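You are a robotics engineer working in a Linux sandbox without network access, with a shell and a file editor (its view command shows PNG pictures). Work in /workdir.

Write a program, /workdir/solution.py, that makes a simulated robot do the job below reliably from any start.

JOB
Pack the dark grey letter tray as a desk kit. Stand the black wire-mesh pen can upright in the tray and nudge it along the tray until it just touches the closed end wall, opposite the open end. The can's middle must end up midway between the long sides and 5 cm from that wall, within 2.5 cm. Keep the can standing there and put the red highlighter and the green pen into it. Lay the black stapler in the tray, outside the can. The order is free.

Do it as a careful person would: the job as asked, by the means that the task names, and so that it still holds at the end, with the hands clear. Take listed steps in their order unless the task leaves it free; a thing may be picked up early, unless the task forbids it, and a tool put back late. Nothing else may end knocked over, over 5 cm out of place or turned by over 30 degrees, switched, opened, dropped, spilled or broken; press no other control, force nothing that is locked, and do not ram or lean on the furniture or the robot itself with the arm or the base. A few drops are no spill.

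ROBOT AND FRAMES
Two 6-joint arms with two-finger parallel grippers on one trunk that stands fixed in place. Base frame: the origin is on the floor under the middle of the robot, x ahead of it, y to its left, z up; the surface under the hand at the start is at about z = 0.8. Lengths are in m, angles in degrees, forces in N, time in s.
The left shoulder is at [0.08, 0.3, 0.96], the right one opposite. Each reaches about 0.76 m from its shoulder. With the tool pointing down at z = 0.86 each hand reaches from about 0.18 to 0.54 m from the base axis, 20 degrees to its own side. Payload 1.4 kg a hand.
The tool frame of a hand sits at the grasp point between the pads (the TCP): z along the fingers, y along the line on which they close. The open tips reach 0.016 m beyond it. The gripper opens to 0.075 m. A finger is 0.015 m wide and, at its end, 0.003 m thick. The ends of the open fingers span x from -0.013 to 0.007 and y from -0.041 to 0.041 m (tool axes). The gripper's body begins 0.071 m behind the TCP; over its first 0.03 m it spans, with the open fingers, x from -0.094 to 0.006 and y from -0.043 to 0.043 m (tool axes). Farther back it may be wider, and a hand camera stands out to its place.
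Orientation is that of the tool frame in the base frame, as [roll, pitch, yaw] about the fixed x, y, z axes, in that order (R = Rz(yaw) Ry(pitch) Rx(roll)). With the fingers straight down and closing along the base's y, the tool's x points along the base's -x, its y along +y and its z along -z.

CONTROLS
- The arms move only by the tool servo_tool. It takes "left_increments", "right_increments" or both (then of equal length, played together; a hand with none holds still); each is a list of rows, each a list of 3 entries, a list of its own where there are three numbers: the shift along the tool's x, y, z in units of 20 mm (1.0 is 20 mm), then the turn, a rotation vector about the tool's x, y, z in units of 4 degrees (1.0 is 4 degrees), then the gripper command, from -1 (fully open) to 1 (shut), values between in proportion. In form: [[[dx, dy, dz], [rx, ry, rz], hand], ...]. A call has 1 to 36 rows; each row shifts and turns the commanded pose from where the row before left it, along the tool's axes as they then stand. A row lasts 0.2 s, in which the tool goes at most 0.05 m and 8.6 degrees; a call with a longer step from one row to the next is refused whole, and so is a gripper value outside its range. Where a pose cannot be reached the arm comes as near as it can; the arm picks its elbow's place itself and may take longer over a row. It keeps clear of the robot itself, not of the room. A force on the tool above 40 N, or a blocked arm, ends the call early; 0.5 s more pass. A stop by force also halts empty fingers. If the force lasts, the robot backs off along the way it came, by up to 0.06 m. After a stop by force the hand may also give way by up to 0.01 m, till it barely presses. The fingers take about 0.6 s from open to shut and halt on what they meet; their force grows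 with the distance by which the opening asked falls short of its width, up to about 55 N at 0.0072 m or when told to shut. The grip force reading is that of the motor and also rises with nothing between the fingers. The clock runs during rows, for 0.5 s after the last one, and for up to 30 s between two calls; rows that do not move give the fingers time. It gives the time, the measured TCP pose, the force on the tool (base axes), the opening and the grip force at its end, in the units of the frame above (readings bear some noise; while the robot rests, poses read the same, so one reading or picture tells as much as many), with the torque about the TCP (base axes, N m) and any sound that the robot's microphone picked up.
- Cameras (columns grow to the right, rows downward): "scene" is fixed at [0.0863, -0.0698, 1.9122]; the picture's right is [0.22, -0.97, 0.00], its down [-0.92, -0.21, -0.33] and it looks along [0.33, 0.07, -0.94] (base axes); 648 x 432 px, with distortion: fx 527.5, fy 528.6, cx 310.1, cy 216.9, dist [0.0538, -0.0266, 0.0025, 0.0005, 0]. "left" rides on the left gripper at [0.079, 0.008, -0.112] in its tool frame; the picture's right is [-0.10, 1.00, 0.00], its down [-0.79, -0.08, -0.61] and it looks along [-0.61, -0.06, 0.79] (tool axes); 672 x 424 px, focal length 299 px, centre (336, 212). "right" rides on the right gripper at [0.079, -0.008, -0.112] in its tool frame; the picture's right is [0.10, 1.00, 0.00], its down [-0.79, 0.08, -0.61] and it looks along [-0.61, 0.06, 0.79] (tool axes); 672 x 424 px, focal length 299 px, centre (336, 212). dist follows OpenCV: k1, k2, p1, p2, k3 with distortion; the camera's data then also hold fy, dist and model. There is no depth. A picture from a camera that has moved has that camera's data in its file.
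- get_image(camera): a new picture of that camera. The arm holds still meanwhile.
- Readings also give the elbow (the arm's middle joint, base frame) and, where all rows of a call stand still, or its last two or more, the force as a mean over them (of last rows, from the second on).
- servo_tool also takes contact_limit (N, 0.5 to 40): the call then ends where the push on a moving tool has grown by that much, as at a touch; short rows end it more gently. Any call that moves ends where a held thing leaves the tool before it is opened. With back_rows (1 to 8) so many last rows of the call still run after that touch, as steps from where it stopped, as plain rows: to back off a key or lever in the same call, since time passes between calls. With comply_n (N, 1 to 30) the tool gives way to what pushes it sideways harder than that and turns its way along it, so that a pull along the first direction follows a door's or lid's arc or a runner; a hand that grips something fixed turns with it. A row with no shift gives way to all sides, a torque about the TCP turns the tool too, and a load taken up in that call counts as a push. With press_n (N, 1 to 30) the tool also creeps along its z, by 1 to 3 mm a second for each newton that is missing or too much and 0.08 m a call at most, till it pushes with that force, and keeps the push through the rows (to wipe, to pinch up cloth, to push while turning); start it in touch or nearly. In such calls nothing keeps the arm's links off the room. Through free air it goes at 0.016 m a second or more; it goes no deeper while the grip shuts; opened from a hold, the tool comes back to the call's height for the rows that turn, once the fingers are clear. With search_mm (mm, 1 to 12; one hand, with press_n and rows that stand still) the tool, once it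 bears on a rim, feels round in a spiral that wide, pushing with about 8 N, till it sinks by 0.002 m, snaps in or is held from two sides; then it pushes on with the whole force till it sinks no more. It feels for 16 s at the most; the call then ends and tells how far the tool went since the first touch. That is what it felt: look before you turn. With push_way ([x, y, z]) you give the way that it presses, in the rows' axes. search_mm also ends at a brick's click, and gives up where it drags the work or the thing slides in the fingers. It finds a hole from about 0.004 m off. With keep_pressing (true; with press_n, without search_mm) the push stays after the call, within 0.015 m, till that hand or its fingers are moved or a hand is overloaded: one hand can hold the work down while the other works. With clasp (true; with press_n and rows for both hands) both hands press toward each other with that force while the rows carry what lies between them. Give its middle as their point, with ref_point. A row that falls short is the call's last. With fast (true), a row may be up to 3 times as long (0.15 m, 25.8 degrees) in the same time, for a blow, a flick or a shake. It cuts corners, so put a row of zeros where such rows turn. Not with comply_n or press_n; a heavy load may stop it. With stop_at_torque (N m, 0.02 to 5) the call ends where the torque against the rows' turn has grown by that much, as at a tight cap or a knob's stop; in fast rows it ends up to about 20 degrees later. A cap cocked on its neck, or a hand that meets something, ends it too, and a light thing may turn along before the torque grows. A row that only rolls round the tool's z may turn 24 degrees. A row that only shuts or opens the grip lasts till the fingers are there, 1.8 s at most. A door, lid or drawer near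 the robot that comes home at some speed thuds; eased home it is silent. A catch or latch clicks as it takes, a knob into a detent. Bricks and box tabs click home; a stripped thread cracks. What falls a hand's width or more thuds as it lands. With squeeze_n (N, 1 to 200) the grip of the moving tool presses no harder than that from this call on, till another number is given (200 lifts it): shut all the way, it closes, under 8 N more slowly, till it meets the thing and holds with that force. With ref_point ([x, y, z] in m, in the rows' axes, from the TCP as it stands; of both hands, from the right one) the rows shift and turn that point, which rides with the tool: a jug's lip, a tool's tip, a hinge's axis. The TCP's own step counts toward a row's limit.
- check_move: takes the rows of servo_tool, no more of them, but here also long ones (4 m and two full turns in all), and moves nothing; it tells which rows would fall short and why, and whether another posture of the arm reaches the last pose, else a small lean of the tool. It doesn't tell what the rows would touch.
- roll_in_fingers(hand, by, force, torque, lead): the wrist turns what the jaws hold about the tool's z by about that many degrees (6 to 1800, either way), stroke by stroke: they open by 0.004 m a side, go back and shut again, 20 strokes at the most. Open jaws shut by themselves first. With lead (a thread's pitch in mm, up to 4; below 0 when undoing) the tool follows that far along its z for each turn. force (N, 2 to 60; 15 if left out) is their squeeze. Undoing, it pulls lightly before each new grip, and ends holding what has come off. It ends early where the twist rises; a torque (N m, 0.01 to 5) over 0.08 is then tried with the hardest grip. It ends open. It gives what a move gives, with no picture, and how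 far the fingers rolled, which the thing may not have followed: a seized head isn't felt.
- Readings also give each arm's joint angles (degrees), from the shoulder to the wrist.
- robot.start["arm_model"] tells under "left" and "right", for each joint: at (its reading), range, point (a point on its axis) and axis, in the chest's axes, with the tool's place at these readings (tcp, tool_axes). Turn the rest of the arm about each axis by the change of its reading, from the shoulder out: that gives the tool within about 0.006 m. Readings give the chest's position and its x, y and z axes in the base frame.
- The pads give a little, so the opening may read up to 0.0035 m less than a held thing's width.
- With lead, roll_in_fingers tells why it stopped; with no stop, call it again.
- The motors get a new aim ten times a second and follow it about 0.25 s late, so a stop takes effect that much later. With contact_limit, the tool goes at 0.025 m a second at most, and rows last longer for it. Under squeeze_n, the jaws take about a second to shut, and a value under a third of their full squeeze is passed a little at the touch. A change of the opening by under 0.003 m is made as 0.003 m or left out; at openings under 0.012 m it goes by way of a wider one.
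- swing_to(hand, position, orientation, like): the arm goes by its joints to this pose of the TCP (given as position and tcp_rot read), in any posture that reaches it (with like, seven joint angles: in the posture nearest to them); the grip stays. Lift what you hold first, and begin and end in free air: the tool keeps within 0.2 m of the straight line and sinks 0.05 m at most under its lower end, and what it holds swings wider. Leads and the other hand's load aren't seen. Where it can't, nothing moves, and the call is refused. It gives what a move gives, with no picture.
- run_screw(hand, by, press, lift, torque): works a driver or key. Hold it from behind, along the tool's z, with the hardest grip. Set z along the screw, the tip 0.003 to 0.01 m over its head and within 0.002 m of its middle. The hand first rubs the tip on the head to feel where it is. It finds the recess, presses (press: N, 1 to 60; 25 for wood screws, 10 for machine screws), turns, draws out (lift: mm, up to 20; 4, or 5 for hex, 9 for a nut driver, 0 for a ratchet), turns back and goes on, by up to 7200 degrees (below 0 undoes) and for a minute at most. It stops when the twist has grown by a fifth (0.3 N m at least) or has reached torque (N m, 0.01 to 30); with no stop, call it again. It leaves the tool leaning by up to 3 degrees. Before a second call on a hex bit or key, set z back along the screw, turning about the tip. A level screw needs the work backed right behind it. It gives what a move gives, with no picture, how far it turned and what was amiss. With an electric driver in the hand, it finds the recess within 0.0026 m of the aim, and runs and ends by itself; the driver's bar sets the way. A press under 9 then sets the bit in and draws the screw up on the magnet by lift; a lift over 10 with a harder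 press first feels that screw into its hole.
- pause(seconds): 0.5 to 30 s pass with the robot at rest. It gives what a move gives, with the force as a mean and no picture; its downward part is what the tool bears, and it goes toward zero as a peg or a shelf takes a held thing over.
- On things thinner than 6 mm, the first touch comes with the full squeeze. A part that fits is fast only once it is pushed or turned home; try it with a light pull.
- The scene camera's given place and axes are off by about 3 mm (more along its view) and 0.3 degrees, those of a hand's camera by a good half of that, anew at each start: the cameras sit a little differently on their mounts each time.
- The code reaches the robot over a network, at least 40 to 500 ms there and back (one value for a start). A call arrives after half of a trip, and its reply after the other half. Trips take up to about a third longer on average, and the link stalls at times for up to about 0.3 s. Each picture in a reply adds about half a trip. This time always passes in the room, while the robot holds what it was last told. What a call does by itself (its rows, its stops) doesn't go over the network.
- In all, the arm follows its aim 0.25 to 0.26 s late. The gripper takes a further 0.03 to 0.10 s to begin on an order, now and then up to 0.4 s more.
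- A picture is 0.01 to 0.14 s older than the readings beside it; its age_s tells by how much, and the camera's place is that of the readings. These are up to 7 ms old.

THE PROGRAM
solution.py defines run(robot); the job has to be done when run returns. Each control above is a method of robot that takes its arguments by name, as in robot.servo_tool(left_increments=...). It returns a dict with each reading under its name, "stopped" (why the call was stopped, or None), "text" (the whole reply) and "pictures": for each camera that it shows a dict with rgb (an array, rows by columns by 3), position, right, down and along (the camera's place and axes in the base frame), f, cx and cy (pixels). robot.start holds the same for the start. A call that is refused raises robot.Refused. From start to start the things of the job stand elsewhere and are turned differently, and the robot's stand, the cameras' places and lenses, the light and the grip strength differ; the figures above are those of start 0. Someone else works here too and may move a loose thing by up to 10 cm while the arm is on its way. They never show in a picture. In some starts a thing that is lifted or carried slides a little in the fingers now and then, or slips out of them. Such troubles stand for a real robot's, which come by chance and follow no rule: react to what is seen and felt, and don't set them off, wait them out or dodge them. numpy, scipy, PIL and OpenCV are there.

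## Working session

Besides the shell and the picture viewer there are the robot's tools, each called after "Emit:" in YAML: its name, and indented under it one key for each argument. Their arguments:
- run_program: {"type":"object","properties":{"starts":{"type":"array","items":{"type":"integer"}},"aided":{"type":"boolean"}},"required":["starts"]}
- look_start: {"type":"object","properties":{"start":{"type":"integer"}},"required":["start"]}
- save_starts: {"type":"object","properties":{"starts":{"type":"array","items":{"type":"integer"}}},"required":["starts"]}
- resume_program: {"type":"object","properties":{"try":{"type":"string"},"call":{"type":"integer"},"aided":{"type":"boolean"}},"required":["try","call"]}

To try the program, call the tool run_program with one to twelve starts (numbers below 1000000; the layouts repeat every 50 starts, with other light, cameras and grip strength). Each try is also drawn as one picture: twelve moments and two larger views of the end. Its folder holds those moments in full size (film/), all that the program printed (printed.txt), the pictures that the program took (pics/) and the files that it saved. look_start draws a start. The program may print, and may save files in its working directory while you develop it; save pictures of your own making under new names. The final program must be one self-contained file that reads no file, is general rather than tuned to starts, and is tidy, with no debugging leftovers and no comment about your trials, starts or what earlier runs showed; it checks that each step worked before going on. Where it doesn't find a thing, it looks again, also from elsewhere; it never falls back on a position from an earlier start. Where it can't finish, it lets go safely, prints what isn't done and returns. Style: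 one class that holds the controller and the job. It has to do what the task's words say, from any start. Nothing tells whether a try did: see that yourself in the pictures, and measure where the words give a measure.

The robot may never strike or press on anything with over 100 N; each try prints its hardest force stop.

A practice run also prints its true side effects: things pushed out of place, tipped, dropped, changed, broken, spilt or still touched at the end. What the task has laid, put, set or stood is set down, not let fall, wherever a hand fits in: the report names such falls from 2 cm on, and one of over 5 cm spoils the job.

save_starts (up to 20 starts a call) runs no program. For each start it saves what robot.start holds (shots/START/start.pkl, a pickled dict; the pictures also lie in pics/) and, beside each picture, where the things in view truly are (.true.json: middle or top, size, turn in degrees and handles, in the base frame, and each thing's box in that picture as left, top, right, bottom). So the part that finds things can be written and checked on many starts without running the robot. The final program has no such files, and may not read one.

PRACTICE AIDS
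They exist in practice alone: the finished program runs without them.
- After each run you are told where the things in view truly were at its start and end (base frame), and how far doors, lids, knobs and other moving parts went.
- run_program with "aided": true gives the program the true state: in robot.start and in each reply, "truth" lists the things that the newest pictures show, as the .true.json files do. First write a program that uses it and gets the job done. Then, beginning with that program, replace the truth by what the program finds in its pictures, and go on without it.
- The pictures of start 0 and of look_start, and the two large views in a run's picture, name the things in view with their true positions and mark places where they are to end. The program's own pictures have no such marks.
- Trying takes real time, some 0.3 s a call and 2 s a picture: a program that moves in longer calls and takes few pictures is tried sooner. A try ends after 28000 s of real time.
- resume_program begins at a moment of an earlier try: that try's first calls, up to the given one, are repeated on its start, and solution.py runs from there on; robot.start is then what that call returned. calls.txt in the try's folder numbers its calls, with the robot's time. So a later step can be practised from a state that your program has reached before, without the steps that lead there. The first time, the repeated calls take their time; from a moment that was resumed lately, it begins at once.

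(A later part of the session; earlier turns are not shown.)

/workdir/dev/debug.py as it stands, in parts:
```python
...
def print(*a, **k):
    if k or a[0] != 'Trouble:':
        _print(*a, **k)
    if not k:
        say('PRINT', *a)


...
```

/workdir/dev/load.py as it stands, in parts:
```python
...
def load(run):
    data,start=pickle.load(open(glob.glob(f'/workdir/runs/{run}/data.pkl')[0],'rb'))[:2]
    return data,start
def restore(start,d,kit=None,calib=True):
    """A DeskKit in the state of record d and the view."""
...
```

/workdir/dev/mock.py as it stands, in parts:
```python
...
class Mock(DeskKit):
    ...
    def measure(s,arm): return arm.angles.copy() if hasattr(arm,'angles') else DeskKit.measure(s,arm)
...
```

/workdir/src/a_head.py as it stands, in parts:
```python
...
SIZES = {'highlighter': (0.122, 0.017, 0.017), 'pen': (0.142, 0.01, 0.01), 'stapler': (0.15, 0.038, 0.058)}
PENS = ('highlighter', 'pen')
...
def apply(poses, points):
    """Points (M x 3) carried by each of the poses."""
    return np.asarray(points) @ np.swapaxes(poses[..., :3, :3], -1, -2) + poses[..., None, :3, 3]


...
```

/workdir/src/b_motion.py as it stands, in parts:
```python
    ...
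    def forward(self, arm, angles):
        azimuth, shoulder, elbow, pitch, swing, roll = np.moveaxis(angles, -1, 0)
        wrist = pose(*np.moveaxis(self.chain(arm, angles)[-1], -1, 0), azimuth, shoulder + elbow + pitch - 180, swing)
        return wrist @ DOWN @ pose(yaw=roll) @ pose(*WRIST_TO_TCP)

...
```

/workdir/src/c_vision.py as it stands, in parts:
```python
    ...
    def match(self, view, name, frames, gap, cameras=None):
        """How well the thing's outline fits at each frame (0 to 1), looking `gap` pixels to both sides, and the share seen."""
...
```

View /workdir/v/m.png

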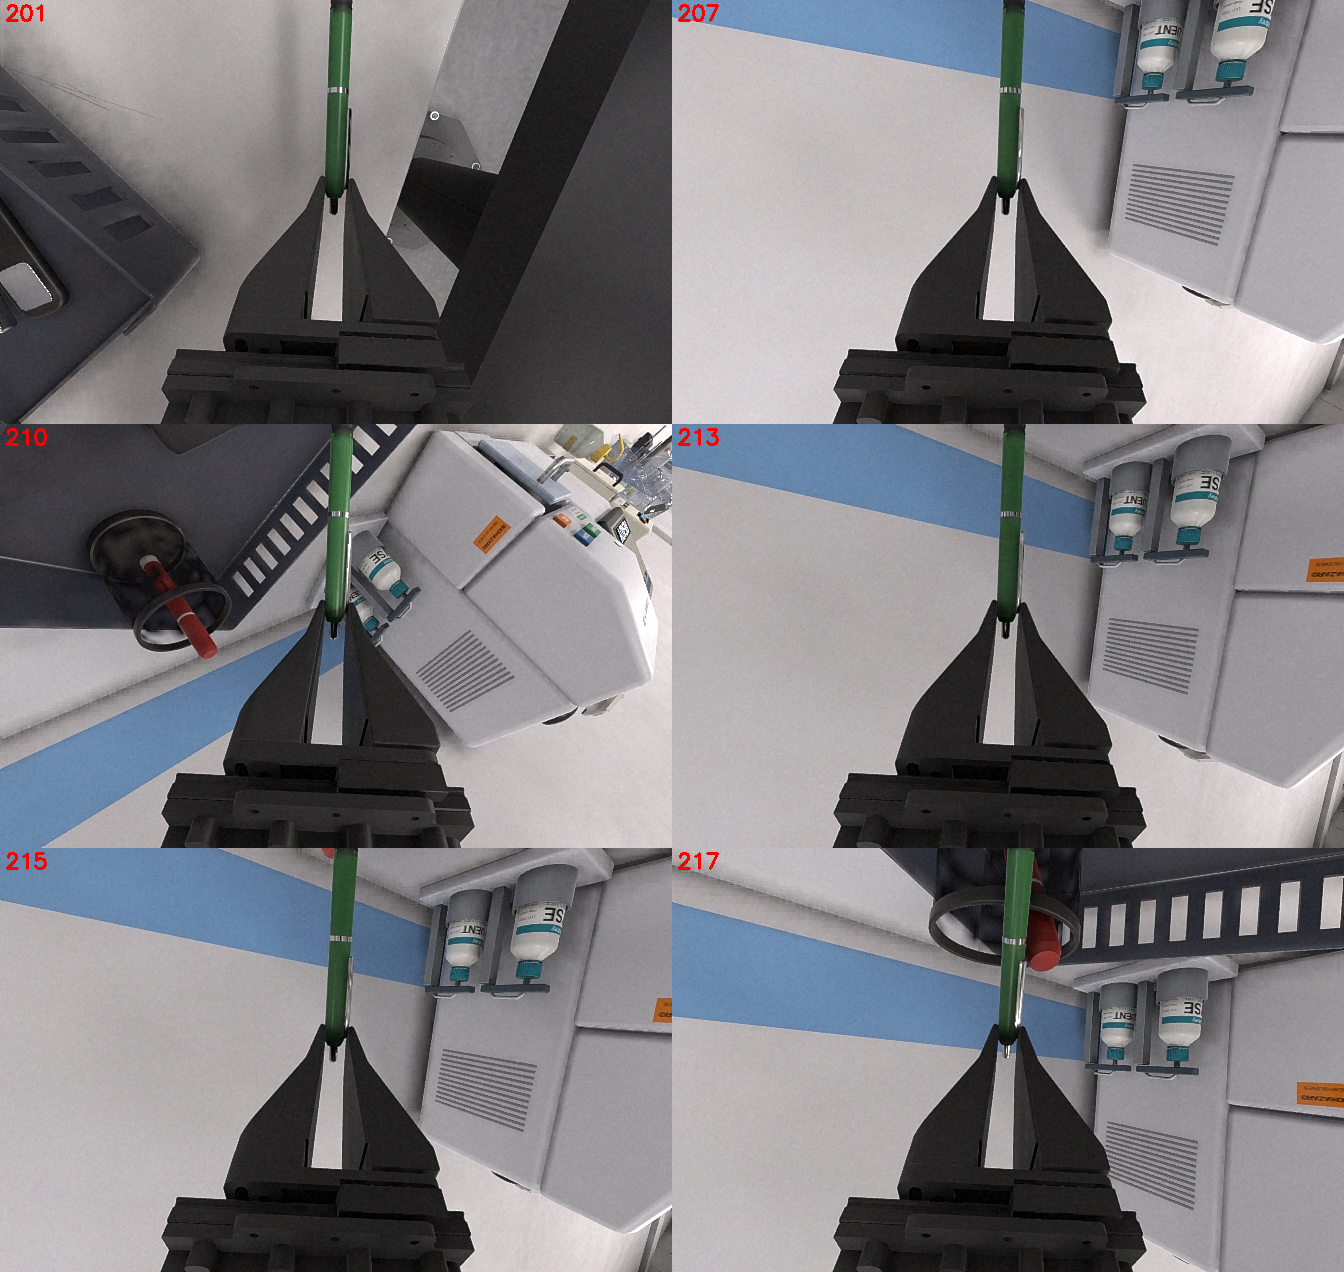

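```bash
cd /workdir && export OMP_NUM_THREADS=1 && cat dev/load.py | head -60; cat > dev/h2.py <<'E'
from load import *
import glob,os
for run in sorted(glob.glob('runs/01[0-9]_start*')+glob.glob('runs/009_start*')):
    try: data,start,moves=pickle.load(open(run+'/data.pkl','rb'))
    except Exception as e: continue
    out=[]
    for d in data:
        if d['tag']=='sight_load' and d['held']['name'] in PENS:
            s,arm,v=restore(start,d);n=d['held']['name'];t=d['truth'].get(n)
            tool=s.forward(arm,s.measure(arm))
            f=tool@inv(d['held'].get('planned',d['held']['grasp']))
            c=apply(f,[[0,0,SIZES[n][1]/2]])[0]
            e=f[:3,:3].T@(np.array(t['centre'])-c)*1e3
            out.append('%s#%d[%.0f %.0f %.0f]%.0f/%s'%(n[0],d['call'],*e,np.degrees(np.arccos(f[2,2].clip(-1,1))),t.get('tilt',0)))
    print(run[5:],' '.join(out))
E
cd dev && sed -i "s#'runs/#'/workdir/runs/#g; s/run\[5:\]/run[14:]/" h2.py && python3 h2.py
```

```text
import sys,pickle,glob,time;sys.path.insert(0,'/workdir/dev')
exec(''.join(open('/workdir/src/'+f).read() for f in('a_head.py','b_motion.py','c_vision.py','d_job.py','e_tail.py')))
from mont import mont
np.set_printoptions(suppress=True,linewidth=200,precision=3)
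NAMES={'can':'pen pot','highlighter':'highlighter','pen':'pen','stapler':'stapler'}
def true_things(T):
    out={}
    t=T.get('letter tray') or T.get('top letter tray')
    if t: c=t.get('centre',t.get('top'));out['tray']=pose(c[0],c[1],0.8,t['yaw']+90)
    for n,k in NAMES.items():
        if k in T: c=T[k]['centre'];out[n]=pose(c[0],c[1],T[k]['foot_top_z'][0],T[k]['yaw'])
    return out
def load(run):
    data,start=pickle.load(open(glob.glob(f'/workdir/runs/{run}/data.pkl')[0],'rb'))[:2]
    return data,start
def restore(start,d,kit=None,calib=True):
    """A DeskKit in the state of record d and the view."""
    r=Record(start=start,get_image=lambda camera:{'pictures':{camera:d['pic']}})
    s=kit or DeskKit(r);s.robot=r
    s.reading=d['reading'];s.things=dict(d['things']);s.done=set(d.get('done',d.get('packed')));s.scores=d.get('scores',{})
    for a,v in zip(s.arms,d['arms']):
        if calib: a.offset=v['offset'].copy();a.doubt=v.get('doubt',a.doubt);a.sighted=v.get('sighted')
        a.load=v['load'] and Record(**v['load']);a.angles=s.measure(a)
    arm={'left':s.arms[0],'right':s.arms[1]}.get(d['cam'])
    return s,arm,s.look(arm)
def image(d,gain=1.0,gamma=1.0):
    p=d['pic'];rgb=p['rgb']
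    if 'dist' in p:
        K,I=[np.array([[p['f'],0,p['cx']],[0,fy,p['cy']],[0,0,1]]) for fy in (p.get('fy',p['f']),p['f'])]
        rgb=cv2.remap(rgb,*cv2.initUndistortRectifyMap(K,np.array(p['dist'],float),None,I,rgb.shape[1::-1],cv2.CV_32FC1),cv2.INTER_CUBIC)
    return np.ascontiguousarray((255*((rgb[...,::-1]/255.*gain).clip(0,1))**gamma).astype(np.uint8))
def draw(s,im,view,name,frame,col,k=1):
    px=s.trace(view,s.outlines[name],frame[None])[0][0]
    for p in px:
        if np.abs(p).max()<3000: cv2.circle(im,tuple(np.round((p+0.5)*k-0.5).astype(int)),1,col,-1)
009_start1 h#113[-5 -1 2]3/3 h#119[-1 -1 -0]89/87 p#143[2 3 -5]6/6 p#149[-2 4 -6]90/91
009_start21 h#135[7 3 -5]2/1 h#142[-4 -4 1]93/93 p#165[5 -6 -4]3/4 p#171[-0 -9 3]92/93
009_start3 h#114[-0 -3 -1]0/19 h#120[-8 8 -2]95/94 p#144[2 -1 -5]0/0 p#150[6 -3 -2]88/88
009_start8 h#148[-0 3 3]0/20 h#154[-2 -1 -6]0/18 h#179[-6 -0 -4]3/16 h#186[-0 3 -6]94/96 p#211[-0 -3 2]1/1 p#217[4 -6 -6]0/1 p#243[6 1 -4]3/22 p#249[4 3 -1]78/83
010_start0 h#143[-2 -1 2]0/0 h#149[-4 -4 -6]0/2 h#174[-3 2 -4]0/3 h#181[-1 8 -9]86/90 p#204[-1 0 1]0/2 p#210[6 -7 -0]90/91
010_start17 h#119[-6 -2 3]3/2 h#125[-4 -5 1]93/93 p#168[2 5 -3]0/3 p#174[1 4 5]90/90
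010_start2 h#157[4 -3 1]0/55 h#163[-2 -5 -4]1/55 h#188[-4 3 -5]1/54 h#194[-6 -1 4]90/85 p#217[9 -1 -7]4/4 p#246[10 -3 -6]3/53 p#272[6 -1 -5]0/54 p#298[9 1 -3]0/60 p#326[11 2 -5]3/16 p#354[10 2 -4]2/18
010_start20 h#119[1 3 3]3/2 h#125[0 6 4]89/88 p#149[3 1 2]0/0 p#155[1 2 -1]91/91
010_start21 h#116[3 4 -3]3/4 h#123[-5 -1 3]93/93 p#146[1 -6 -2]3/2 p#152[-5 -1 1]93/92
010_start4 h#245[-1 -2 -1]0/0 h#251[-11 2 -1]5/6 h#276[-4 -0 0]3/2 h#282[-3 6 -7]94/99 h#288[-3 -1 3]94/87 p#331[5 2 -1]0/54 p#337[4 -3 -5]90/91
010_start6 
010_start9 
011_start18 h#157[-1 7 -4]0/33 h#163[3 2 -4]1/31 h#192[4 -2 -6]3/38 h#199[2 -1 -6]91/92 h#230[-2 -4 -4]0/36 h#236[6 0 -4]89/90 h#271[-4 -3 -5]0/36 h#278[3 2 -5]89/89 h#309[-3 -3 -2]0/37 h#315[4 -1 -4]88/90 h#346[-3 -2 -4]0/38 h#353[1 -6 -3]88/90 h#415[-3 -6 -3]1/19 h#422[5 0 1]99/93 h#457[-1 -7 -4]0/34 h#463[11 -1 -4]94/94 p#497[0 3 -6]0/1 p#503[-8 0 -5]83/83
011_start2 h#218[4 -2 0]0/36 h#224[-4 -6 -1]1/36 h#253[-2 0 -5]1/36 h#259[-0 1 -3]94/93 h#288[4 1 -3]0/37 h#294[-1 6 -1]92/91 h#323[3 -1 -3]0/36 h#329[-2 3 -3]93/92 h#358[4 -1 -4]1/36 h#365[1 1 -1]94/94 h#394[3 -1 -6]0/35 h#400[-1 5 7]92/89 p#427[10 -4 -5]3/2 p#433[9 -3 -3]86/86 p#464[9 -1 -4]0/0 p#470[2 -7 7]90/84 p#501[10 1 -3]1/1 p#507[5 -1 -6]89/90 p#539[8 0 -4]0/13 p#545[5 1 -7]90/91 p#576[9 -1 -4]0/18 p#582[6 -2 -6]91/93 p#614[10 0 -5]1/18 p#620[5 -8 4]90/84 p#652[9 -1 -5]0/54 p#658[2 -2 3]90/86 p#690[8 1 -6]0/55 p#697[10 -6 2]90/88
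011_start25 h#125[6 -8 -8]1/82 h#131[-4 0 -9]2/83 h#183[-10 -0 -6]1/88 h#190[4 6 -1]88/91 h#196[8 3 7]92/88 h#202[38 5 15]90/88 h#234[-11 2 -5]1/88 h#241[3 7 -6]88/90 h#247[32 9 18]94/88
011_start32 h#125[-2 1 3]1/1 h#131[-0 6 -2]93/93 h#160[-2 1 3]0/1 h#166[-3 0 -2]92/93 h#213[-2 0 -2]1/163 h#220[3 -3 1]91/88 h#272[-3 1 -3]0/162 h#297[-0 3 3]3/170 h#303[2 3 6]91/86 h#334[-4 2 -2]1/145 h#340[-0 -1 -1]94/86 h#370[0 -2 -3]1/144 h#377[-4 -6 -0]94/88 p#408[3 -3 0]1/36 p#414[0 -4 3]90/90 p#444[-2 1 -3]0/36 p#451[3 1 3]91/90 p#481[5 -1 1]0/36 p#488[2 -5 3]90/89 p#542[4 -4 -2]0/38 p#548[-4 -1 2]90/90 p#578[-1 0 -3]1/35 p#584[4 -2 2]90/90 p#615[-2 -1 -2]0/36 p#621[3 0 4]90/90 p#652[-1 -0 -0]0/35 p#658[4 1 2]90/90
011_start4 
011_start6 h#385[-0 -1 1]0/17 h#391[-11 3 12]0/29 h#420[1 1 2]1/18 h#426[-0 1 3]91/91 h#457[-2 -0 1]0/18 h#463[-4 -1 1]93/93 h#494[-2 -0 0]0/18 h#500[1 1 0]94/95 h#531[2 -0 0]0/18 h#537[1 1 0]94/94 h#568[-0 1 0]0/18 h#574[1 -0 1]94/94 h#605[-1 1 1]1/18 h#611[-5 -4 1]94/95 h#642[-2 -0 1]1/18 h#649[-3 -4 -1]94/95 p#680[0 5 -2]3/3 p#686[2 -3 -0]86/86
011_start9 h#222[-4 -9 3]0/1 h#228[-9 7 8]106/107 p#256[9 -1 -5]0/29 p#286[6 -3 -5]0/33 p#292[4 5 10]111/102
012_start13 h#157[1 1 -2]1/53 h#164[-2 -2 -6]91/92 h#170[-3 -5 -7]85/91 p#200[0 1 -4]1/1 p#206[6 -3 -5]90/90
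012_start2 h#197[3 -3 1]1/41 h#203[-5 -7 -1]1/39 h#234[-1 -2 -7]0/37 h#241[-2 -1 -2]94/93 p#270[8 -3 -5]4/4 p#276[10 -2 -2]84/84
012_start25 h#140[5 -8 -8]0/38 h#146[-6 -0 -9]0/37 h#178[7 -3 -7]1/34 h#184[-8 -7 -4]82/86 p#214[9 -4 -5]1/1 p#221[-4 -7 -1]85/89
012_start28 h#141[-2 5 2]0/1 h#148[-3 -3 -10]93/99 h#154[-4 -5 -12]80/87 p#186[2 2 2]0/2 p#192[-4 5 1]88/88
012_start32 h#165[-1 -0 2]0/2 h#172[1 6 -3]92/92 p#227[5 -1 -3]0/55 p#233[-7 -4 -1]90/92
012_start37 h#138[3 6 4]2/2 h#144[-3 8 -1]91/91 p#175[7 2 -4]1/19 p#181[-1 2 -3]87/87
012_start4 h#192[0 -3 -1]0/0 h#198[-6 -2 -7]0/1 h#244[-0 -1 -2]1/20 h#251[-1 5 -2]94/94 p#281[3 0 -3]1/2 p#287[2 -5 -4]89/90
012_start59 
012_start6 h#160[1 -0 2]0/1 h#166[-1 2 -8]3/3 h#197[-4 1 -2]1/1 h#203[-2 4 2]93/94 p#235[1 2 1]2/2 p#241[3 1 -3]98/99
012_start68 h#177[-4 -3 2]0/8 h#183[1 -6 1]1/6 h#218[1 -1 -3]2/2 h#224[-8 -1 1]93/94 p#254[-3 -1 -3]1/0 p#260[-8 1 2]82/81
013_start10 h#159[0 4 -4]1/2 h#166[2 -10 -12]94/104 h#172[6 -1 -13]85/96 p#203[-0 -6 -4]1/1 p#209[7 -5 1]90/90 p#215[8 -5 -2]83/84
013_start11 h#190[2 1 -7]0/1 h#196[-15 8 3]89/89 p#259[4 -4 -9]3/93 p#352[8 -7 -9]6/94 p#358[22 -19 -8]90/95 p#364[29 -17 -13]86/93
013_start12 h#185[-9 3 -2]0/1 h#191[-7 11 -9]96/98 p#226[0 7 -2]1/0 p#250[1 5 -6]0/44 p#256[-3 -6 -5]18/48 p#262[-2 -6 -4]8/45 p#294[5 2 1]1/54 p#300[-4 11 -8]89/89
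013_start14 h#140[1 8 -6]0/1 h#146[-5 -7 -15]87/88 h#152[-6 -8 -13]84/85 p#181[-6 -5 -5]3/3 p#187[1 8 -8]81/80
013_start15 h#163[-4 5 2]1/8 h#169[-0 13 -3]1/8 h#200[4 6 3]1/2 h#206[-5 -0 -6]92/93 p#269[-6 -1 -1]1/1 p#276[8 3 -5]93/94
013_start16 h#159[-8 5 -2]0/1 h#165[-5 11 1]91/92 p#201[-5 2 -3]0/1 p#207[2 -6 -4]90/90 p#213[1 -3 -3]83/84
013_start19 h#132[-2 -2 -7]0/4 h#138[-6 1 -3]1/1 h#168[-2 -3 -3]0/1 h#174[-6 3 -11]92/101 h#180[-7 6 -10]91/99 p#210[-1 -7 -1]0/34 p#216[2 -5 -7]0/34 p#247[3 -1 -2]0/36 p#253[4 -1 -12]85/92 p#259[2 5 -10]84/93
013_start22 h#194[-10 2 -5]0/20 h#200[-14 7 -5]28/30 h#206[-9 8 -7]9/20 h#238[2 8 -1]0/20 h#244[-7 8 -2]91/92 p#278[1 2 -3]0/1 p#284[-3 -1 -0]90/91 p#290[-4 3 -1]86/88
013_start23 h#234[-1 -3 -0]0/0 h#240[-0 -4 -6]0/1 h#271[0 -2 -4]0/1 h#278[1 4 -10]86/87 p#311[-2 3 -2]0/0 p#317[-2 2 -8]87/87 p#323[-6 -7 -7]84/84
013_start5 h#131[9 -1 -5]0/1 h#137[-4 1 -2]92/96 h#143[-8 3 -6]83/89 p#172[2 -4 -4]0/2 p#179[7 2 6]91/92
013_start59 h#211[-7 1 0]3/3 h#217[-1 -7 2]102/102 p#247[3 -8 -9]3/53 p#278[3 -5 -10]1/54 p#309[3 -6 -10]0/54 p#342[4 -7 -9]1/54 p#373[3 -8 -10]1/55 p#404[3 -8 -10]0/54 p#435[6 -7 -11]0/53 p#441[12 -7 -9]9/52 p#471[8 2 -1]1/54 p#477[5 -5 1]99/96
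013_start7 h#179[-3 -0 -3]0/0 h#185[4 -4 -2]94/98 p#215[-1 1 -4]1/1 p#221[-3 7 -3]85/88
```

```bash
cd /workdir && grep -h "^  load #.* \(pen\|highlighter\) " runs/01[123]_start*/log.txt | grep -v "change \[-*0 -*0 -*0\] \[ *-*0\. *-*0\. *-*0\.\]" | cut -c1-200; echo; grep -c "^  load #.* \(pen\|highlighter\) " runs/01[123]_start*/log.txt | awk -F: '{s+=$2} END {print s}'
```

```text
  load #415 highlighter 0.85/0.7 change [0 -0 0] [ 1. -8.  0.] before held-err [-5 3 3] slope 1/6 after held-err [-5 2 -4] slope 7/6
  load #394 highlighter 0.85/0.8 change [-1 -0 5] [ 0. -5. -1.] before held-err [-2 -3 6] slope 0/7 after held-err [-1 -3 -4] slope 5/7
  load #464 pen 0.84/0.6 change [1 0 5] [-0. -7. -1.] before held-err [-2 -8 4] slope 0/2 after held-err [-3 -8 -7] slope 7/2
  load #614 pen 0.85/0.6 change [2 -0 4] [ 0. -7. -2.] before held-err [-0 -10 5] slope 0/4 after held-err [-2 -10 -5] slope 6/4
  load #652 pen 0.85/0.6 change [4 0 2] [-0. -7. -1.] before held-err [-3 -9 5] slope 0/4 after held-err [-3 -6 -3] slope 6/4
  load #690 pen 0.86/0.5 change [-1 1 2] [-0. -7. -2.] before held-err [-1 -8 6] slope 0/4 after held-err [-3 -11 -2] slope 7/4
  load #190 highlighter 0.81/0.5 change [-3 -1 1] [ 1. -7. -1.] before held-err [-1 6 4] slope 88/68 after held-err [7 4 7] slope 85/68
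  load #196 highlighter 0.80/0.4 change [-21 -0 -16] [  0. -10.   1.] before held-err [6 3 8] slope 87/68 after held-err [11 2 37] slope 77/68
  load #241 highlighter 0.64/0.7 change [-18 -1 -16] [  1. -24.  -0.] before held-err [-6 7 4] slope 88/68 after held-err [7 5 33] slope 68/68
  load #385 highlighter 0.57/0.9 change [16 -0 3] [ 3. 26. -1.] before held-err [-0 -1 -1] slope 0/6 after held-err [-19 -3 -12] slope 26/6
  load #256 pen 0.87/0.4 change [1 1 6] [ -1. -17.  -1.] before held-err [9 3 5] slope 0/4 after held-err [11 6 1] slope 18/4
  load #286 pen 0.84/0.6 change [2 -0 1] [ 1. -8. -2.] before held-err [5 4 5] slope 0/4 after held-err [7 3 -3] slope 7/4
  load #164 highlighter 0.59/0.6 change [-3 2 4] [-1. -7. -0.] before held-err [-6 -3 2] slope 88/69 after held-err [-0 5 5] slope 82/69
  load #178 highlighter 0.22/0.7 change [1 -2 3] [ 2. -8. -1.] before held-err [5 6 7] slope 1/6 after held-err [3 8 -3] slope 7/6
  load #214 pen 0.70/0.5 change [-1 -2 9] [ 0. -5.  3.] before held-err [6 9 5] slope 1/2 after held-err [5 10 -9] slope 4/2
  load #148 highlighter 0.34/0.7 change [4 2 3] [ -1. -11.   0.] before held-err [-10 -3 2] slope 86/69 after held-err [-3 4 1] slope 76/69
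  load #166 highlighter 0.36/0.6 change [2 1 4] [  4. -14.   1.] before held-err [-1 -15 2] slope 86/68 after held-err [8 -4 3] slope 73/68
  load #209 pen 0.42/0.5 change [-7 -1 5] [ 1. -6.  0.] before held-err [4 -2 7] slope 89/73 after held-err [12 5 16] slope 84/73
  load #358 pen 0.18/0.5 change [-6 -1 5] [ 0. -8.  4.] before held-err [-2 -20 22] slope 90/75 after held-err [8 -14 31] slope 81/75
  load #250 pen 0.69/0.4 change [14 -2 -7] [ 2. 18. -0.] before held-err [-1 -5 6] slope 0/4 after held-err [-20 -7 6] slope 18/4
  load #256 pen 0.24/0.5 change [-10 2 1] [ -2. -10.   1.] before held-err [-11 -13 -0] slope 0/17 after held-err [-8 -2 5] slope 9/17
  load #146 highlighter 0.24/0.7 change [3 2 2] [-0. -8.  0.] before held-err [-14 9 6] slope 86/68 after held-err [-7 11 4] slope 86/68
  load #181 pen 0.47/0.5 change [-1 -1 0] [ 1. -9. -0.] before held-err [-7 4 4] slope 2/4 after held-err [-7 -0 -5] slope 11/4
  load #207 pen 0.42/0.6 change [2 0 -2] [  1. -16.  -2.] before held-err [-0 -7 2] slope 89/73 after held-err [12 -2 6] slope 74/73
  load #174 highlighter 0.15/0.7 change [2 -2 5] [  1. -12.   1.] before held-err [-4 -10 5] slope 87/68 after held-err [6 -1 4] slope 76/68
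  load #253 pen 0.14/0.6 change [2 -3 2] [  2. -13.  -1.] before held-err [-6 -10 5] slope 84/73 after held-err [6 -1 5] slope 81/73
  load #194 highlighter 0.28/0.4 change [12 -1 4] [ 2. 28.  0.] before held-err [9 3 5] slope 0/6 after held-err [-2 -6 -5] slope 29/6
  load #200 highlighter 0.47/0.6 change [-10 1 -6] [ -1. -19.   0.] before held-err [8 3 -6] slope 1/30 after held-err [6 11 8] slope 19/30
  load #284 pen 0.54/0.6 change [1 2 11] [-1. -3. -2.] before held-err [0 1 2] slope 89/73 after held-err [13 -1 -2] slope 86/73
  load #271 highlighter 0.48/0.6 change [3 -2 1] [-0. -8. -1.] before held-err [-2 1 4] slope 0/4 after held-err [-3 3 -2] slope 7/4
  load #317 pen 0.39/0.5 change [-2 -1 9] [ 0. -5. -2.] before held-err [-7 -4 3] slope 87/75 after held-err [8 -3 2] slope 88/75
  load #137 highlighter 0.70/0.7 change [-1 -1 6] [ 1. -7.  0.] before held-err [-2 -0 4] slope 86/69 after held-err [9 -2 5] slope 81/69
  load #247 pen 0.25/0.4 change [1 2 6] [ -1. -16.  -0.] before held-err [6 -6 9] slope 2/6 after held-err [8 -2 4] slope 18/6
  load #278 pen 0.34/0.4 change [2 2 6] [ -1. -16.  -0.] before held-err [3 -5 10] slope 0/4 after held-err [5 -3 5] slope 16/4
  load #309 pen 0.37/0.4 change [2 2 6] [ -1. -16.  -0.] before held-err [4 -6 10] slope 0/4 after held-err [5 -4 5] slope 16/4
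  load #342 pen 0.35/0.4 change [3 2 6] [ -1. -16.  -0.] before held-err [5 -7 9] slope 0/4 after held-err [6 -5 4] slope 16/4
  load #373 pen 0.21/0.4 change [2 2 6] [ -1. -16.  -0.] before held-err [3 -8 10] slope 0/4 after held-err [5 -6 4] slope 17/4
  load #404 pen 0.40/0.4 change [2 1 6] [ -1. -16.  -0.] before held-err [3 -8 10] slope 0/4 after held-err [6 -6 5] slope 16/4
  load #435 pen 0.33/0.4 change [4 2 6] [ -1. -14.  -1.] before held-err [6 -7 11] slope 0/4 after held-err [6 -5 5] slope 14/4
  load #215 pen 0.44/0.5 change [-2 0 9] [-1. -3.  1.] before held-err [-1 -0 4] slope 0/2 after held-err [1 -1 -9] slope 3/2

235
```

```bash
cd /workdir && export OMP_NUM_THREADS=1 && cat > dev/h3.py <<'E'
import pickle,numpy as np,cv2,sys
ims=[]
for a in sys.argv[1:]:
    run,calls=a.split(':');calls=[int(c) for c in calls.split(',')]
    d=pickle.load(open(f'/workdir/runs/{run}/data.pkl','rb'))[0]
    for e in d:
        if e['call'] in calls and e['cam']!='scene':
            im=np.ascontiguousarray(e['pic']['rgb'][:300,276:396,::-1]); cv2.putText(im,run[2:3]+'_'+run[9:],(2,275),0,0.5,(0,255,255),1);cv2.putText(im,str(e['call']),(2,293),0,0.5,(0,255,255),1); ims.append(im)
while len(ims)%8: ims.append(0*ims[0])
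cv2.imwrite('/workdir/v/m.png',cv2.resize(np.vstack([np.hstack(ims[i:i+8]) for i in range(0,len(ims),8)]),None,fx=1.5,fy=1.5,interpolation=cv2.INTER_CUBIC))
E
python3 dev/h3.py 013_start10:159,166,203,209 013_start19:168,174,247,253 013_start22:194,200,278,284 012_start28:141,148 011_start25:183,190 013_start59:247,477 013_start12:250,256 013_start11:352,358 011_start6:385,391
```

```text
(no output)
```

View /workdir/v/m.png

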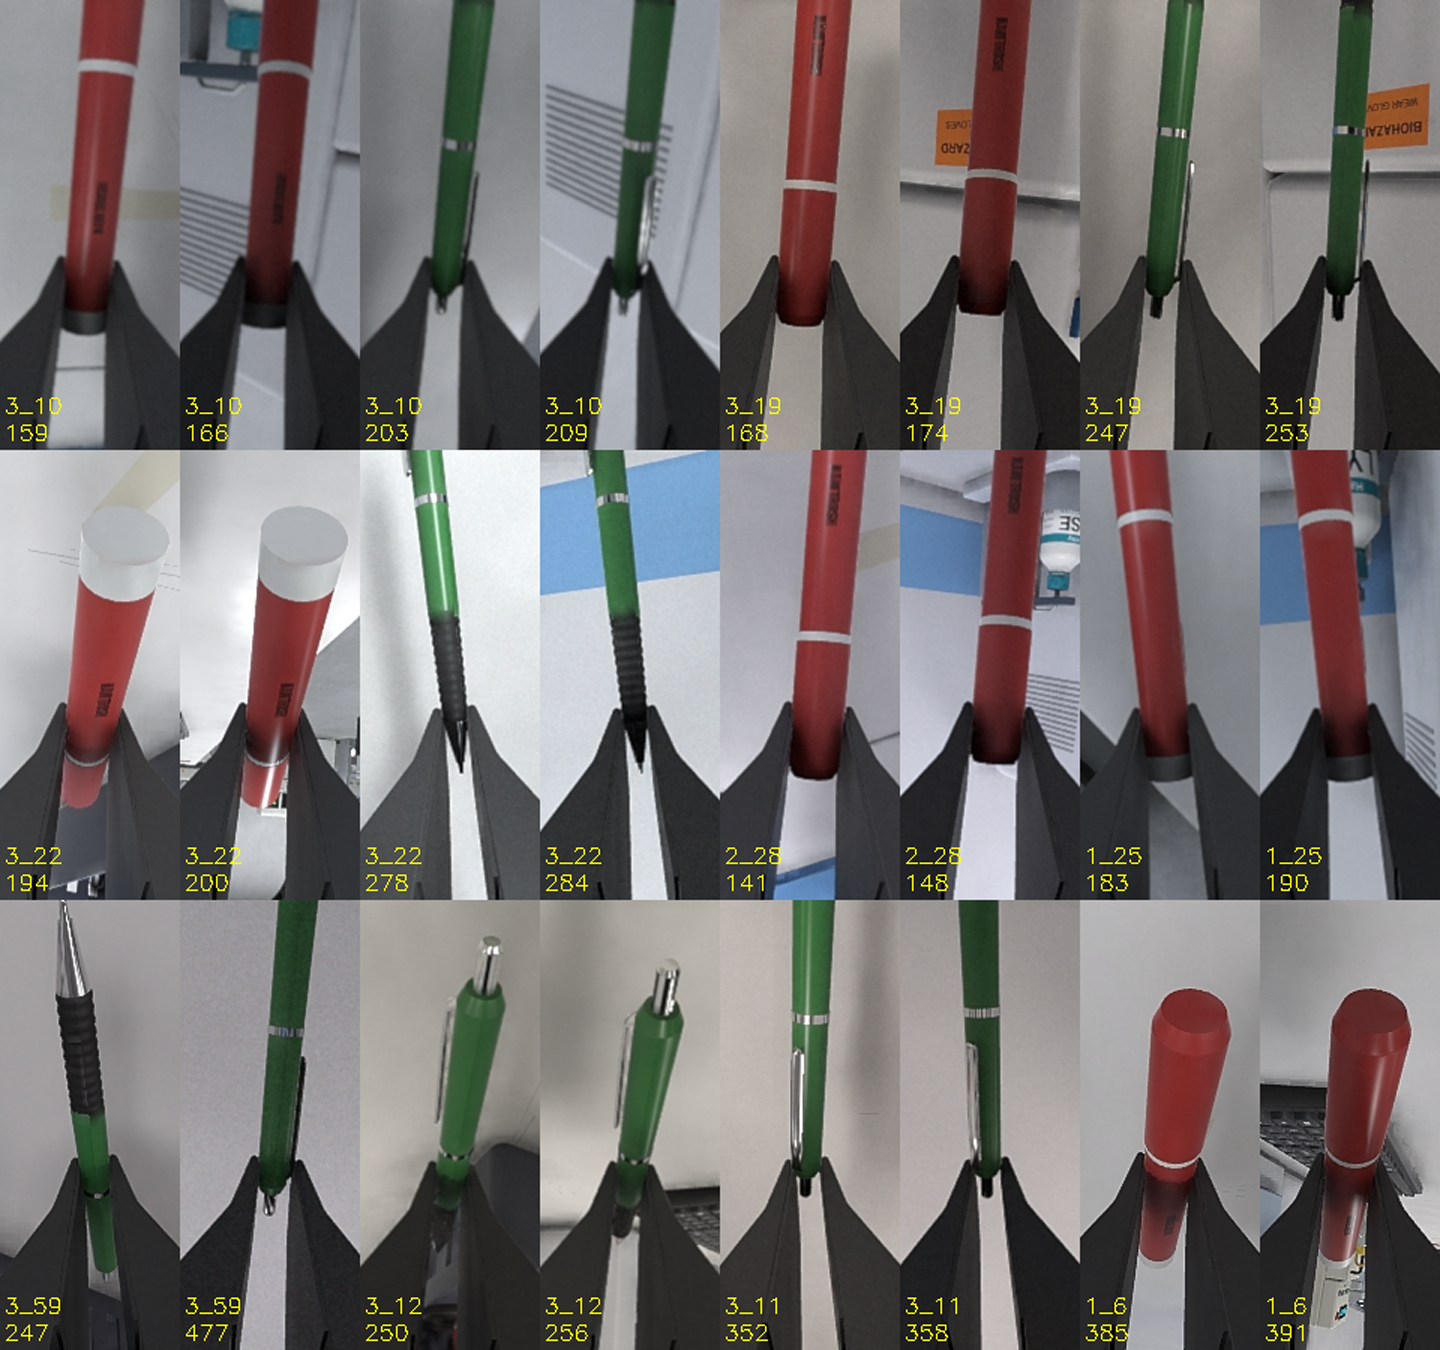

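```bash
cd /workdir && export OMP_NUM_THREADS=1 && cat > dev/h4.py <<'E'
import re,glob,numpy as np,collections
rows=collections.defaultdict(list)
for f in sorted(glob.glob('/workdir/runs/01[23]_start*/log.txt')):
    leg=0;name=''
    for l in open(f):
        if l.startswith('PLAN'): name=l.split()[1]
        if l.startswith('NUDGE'): name='nudge'
        m=re.match(r'    #(\d+) t\d+ . descend<(\w+)\S* n\d+ at \[.*?\] e\[(.*?)\] a([\d.]+) F\[(.*?)\]',l)
        if m:
            e=np.array(m[3].split(),float);rows[(name if name in('can','nudge','stapler') else 'pens',m[2],leg)].append((np.linalg.norm(e),e[2],float(m[4]),f.split('/')[3][2:]+'#'+m[1]));leg=(leg+1)%4
        elif l.startswith('    #'): leg=0
for k in sorted(rows):
    r=sorted(rows[k],key=lambda r:-r[0]);a=np.array([x[:3] for x in r])
    print(k,len(r),'med %.1f'%np.median(a[:,0]),'z med %.1f'%np.median(a[:,1]),'ang max %.1f'%a[:,2].max(),' '.join('%.0f/z%.0f/%.1f(%s)'%x for x in r[:3]))
E
python3 dev/h4.py; python3 - <<'E'
import pickle,numpy as np,cv2,glob
ims=[]
for r in sorted(glob.glob('/workdir/runs/013_start*')):
    d=pickle.load(open(r+'/data.pkl','rb'))[0]
    prev=None
    for e in d:
        ld=[a['load'] for a in e['arms'] if a['load']]
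        if e['tag']=='sight' and e['where'].startswith('descend<put') and ld and ld[0]['name'] in('pen','highlighter') and prev and prev['where'].startswith('descend<put'):
            im=np.ascontiguousarray(e['pic']['rgb'][:230,216:456,::-1]); cv2.putText(im,r[23:]+' %d'%e['call'],(2,225),0,0.5,(0,255,255),1); ims.append(im)
        prev=e
ims=ims[:30]
while len(ims)%6: ims.append(0*ims[0])
cv2.imwrite('/workdir/v/m.png',np.vstack([np.hstack(ims[i:i+6]) for i in range(0,len(ims),6)]))
E
```

```text
('can', 'pick', 0) 32 med 2.2 z med 0.0 ang max 1.0 8/z-8/0.7(2_start32#28) 7/z-3/0.8(3_start15#28) 6/z6/0.3(3_start19#28)
('can', 'pick', 1) 30 med 2.2 z med -0.5 ang max 1.3 14/z-14/1.3(3_start23#30) 7/z-7/0.4(3_start14#30) 7/z-7/0.5(2_start4#30)
('can', 'pick', 2) 30 med 2.0 z med 0.0 ang max 1.2 10/z-10/0.5(3_start22#33) 9/z-8/1.2(2_start59#32) 8/z-8/0.7(2_start6#33)
('can', 'pick', 3) 30 med 1.4 z med 0.0 ang max 0.8 10/z10/0.8(3_start22#34) 9/z9/0.4(2_start32#33) 7/z7/0.6(2_start25#34)
('can', 'put', 0) 29 med 3.3 z med -1.0 ang max 1.0 12/z12/1.0(2_start2#88) 7/z-6/0.5(2_start59#75) 6/z-6/0.5(3_start22#75)
('can', 'put', 1) 29 med 1.7 z med 1.0 ang max 0.9 7/z-7/0.7(2_start4#82) 5/z5/0.5(2_start59#77) 5/z5/0.9(3_start10#74)
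('can', 'put', 2) 29 med 2.2 z med -1.0 ang max 0.8 5/z-5/0.8(2_start59#79) 5/z-5/0.4(3_start5#47) 5/z5/0.4(2_start4#84)
('can', 'put', 3) 29 med 10.5 z med 9.0 ang max 3.0 21/z17/3.0(3_start16#54) 15/z13/2.5(3_start22#49) 15/z13/2.7(2_start4#85)
('nudge', 'nudge', 0) 15 med 2.4 z med 1.0 ang max 0.9 7/z7/0.8(2_start2#108) 6/z6/0.7(2_start25#74) 6/z-4/0.9(2_start37#70)
('nudge', 'nudge', 1) 14 med 3.6 z med -2.5 ang max 1.4 14/z-14/1.2(2_start4#103) 11/z-10/1.4(2_start2#110) 7/z-7/0.7(2_start32#77)
('nudge', 'nudge', 2) 14 med 3.3 z med -0.5 ang max 0.9 8/z-8/0.9(2_start6#70) 7/z-7/0.6(2_start13#73) 7/z7/0.5(2_start2#112)
('nudge', 'nudge', 3) 14 med 1.6 z med 0.0 ang max 1.2 12/z12/1.2(2_start13#74) 5/z5/0.7(2_start6#94) 5/z-5/0.6(2_start2#136)
('nudge', 'push_can', 0) 16 med 2.3 z med 0.0 ang max 0.8 6/z-5/0.8(3_start15#71) 4/z1/0.3(3_start7#87) 4/z-3/0.4(3_start12#94)
('nudge', 'push_can', 1) 15 med 1.4 z med 0.0 ang max 0.6 5/z-5/0.6(3_start15#73) 3/z-0/0.3(3_start7#66) 2/z2/0.1(3_start11#102)
('nudge', 'push_can', 2) 15 med 1.0 z med -1.0 ang max 1.1 8/z-8/0.8(3_start15#100) 7/z-6/1.1(3_start59#106) 5/z5/0.4(3_start15#75)
('nudge', 'push_can', 3) 15 med 1.4 z med 0.0 ang max 0.8 6/z6/0.8(3_start59#107) 6/z-6/0.2(3_start5#69) 3/z-3/0.5(3_start12#99)
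('pens', 'pick', 0) 73 med 2.2 z med 0.0 ang max 1.2 7/z7/0.6(3_start59#301) 5/z5/1.2(3_start5#123) 5/z4/0.5(3_start59#396)
('pens', 'pick', 1) 73 med 1.4 z med 0.0 ang max 1.2 7/z2/1.2(3_start59#205) 6/z-4/0.8(3_start11#278) 6/z6/0.6(2_start68#248)
('pens', 'pick', 2) 73 med 1.4 z med 0.0 ang max 1.5 9/z8/1.5(2_start68#214) 7/z6/1.2(3_start11#325) 6/z-6/0.4(2_start68#250)
('pens', 'pick', 3) 73 med 8.0 z med 8.0 ang max 1.8 21/z21/1.4(3_start11#326) 20/z20/0.9(3_start11#307) 19/z19/1.4(3_start11#281)
('pens', 'put', 0) 54 med 2.4 z med 0.0 ang max 4.5 23/z21/4.5(3_start16#214) 17/z-17/1.6(3_start11#365) 9/z-8/1.2(3_start19#260)
('pens', 'put', 1) 54 med 1.4 z med 0.0 ang max 4.1 21/z-17/4.1(3_start16#216) 13/z13/0.6(3_start11#367) 8/z8/1.1(2_start6#244)
('pens', 'put', 2) 54 med 1.4 z med -1.0 ang max 1.9 14/z-14/1.2(2_start6#246) 10/z10/1.9(3_start11#369) 10/z-10/1.2(3_start12#196)
('pens', 'put', 3) 54 med 4.2 z med 4.0 ang max 4.5 28/z28/4.5(3_start11#370) 15/z15/0.7(2_start25#152) 13/z13/0.4(3_start19#222)
('pens', 'set_aside', 0) 6 med 2.7 z med 1.5 ang max 0.9 9/z9/0.9(3_start59#346) 4/z4/0.2(3_start59#251) 3/z-3/0.2(3_start59#282)
('pens', 'set_aside', 1) 6 med 3.6 z med -2.5 ang max 0.9 8/z-7/0.9(3_start59#347) 5/z-5/0.7(3_start59#314) 5/z-4/0.5(3_start59#252)
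('pens', 'set_aside', 2) 6 med 2.0 z med 0.0 ang max 0.5 2/z-1/0.4(3_start59#253) 2/z2/0.2(3_start59#315) 2/z-0/0.5(3_start59#348)
('pens', 'set_aside', 3) 6 med 18.0 z med 18.0 ang max 0.6 18/z18/0.2(3_start59#411) 18/z18/0.2(3_start59#254) 18/z18/0.6(3_start59#285)
('stapler', 'pick', 0) 25 med 1.7 z med 0.0 ang max 0.7 6/z5/0.5(3_start10#116) 5/z-3/0.7(2_start25#97) 3/z2/0.5(2_start68#133)
('stapler', 'pick', 1) 25 med 1.4 z med 0.0 ang max 0.8 3/z3/0.2(2_start25#99) 3/z-3/0.4(3_start15#122) 2/z-2/0.2(3_start12#122)
('stapler', 'pick', 2) 25 med 1.0 z med 0.0 ang max 0.7 6/z6/0.7(3_start15#124) 2/z-1/0.4(2_start59#164) 2/z2/0.3(2_start28#102)
('stapler', 'pick', 3) 25 med 1.0 z med 0.0 ang max 0.5 2/z-1/0.3(2_start2#159) 2/z0/0.3(3_start12#125) 2/z-1/0.2(3_start16#116)
('stapler', 'put', 0) 22 med 3.4 z med 0.0 ang max 0.9 9/z-9/0.9(3_start59#180) 8/z-8/0.8(2_start6#129) 5/z-5/0.9(2_start2#169)
('stapler', 'put', 1) 22 med 3.1 z med -2.5 ang max 0.9 7/z-7/0.8(2_start32#139) 6/z-5/0.7(3_start59#182) 6/z-5/0.6(2_start6#131)
('stapler', 'put', 2) 22 med 2.4 z med -1.5 ang max 0.9 6/z-6/0.8(2_start25#116) 6/z-6/0.9(3_start14#115) 6/z-5/0.8(2_start4#166)
('stapler', 'put', 3) 22 med 6.1 z med 6.0 ang max 2.5 16/z14/2.5(3_start5#107) 11/z8/2.1(3_start10#136) 9/z8/1.1(2_start32#142)
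```

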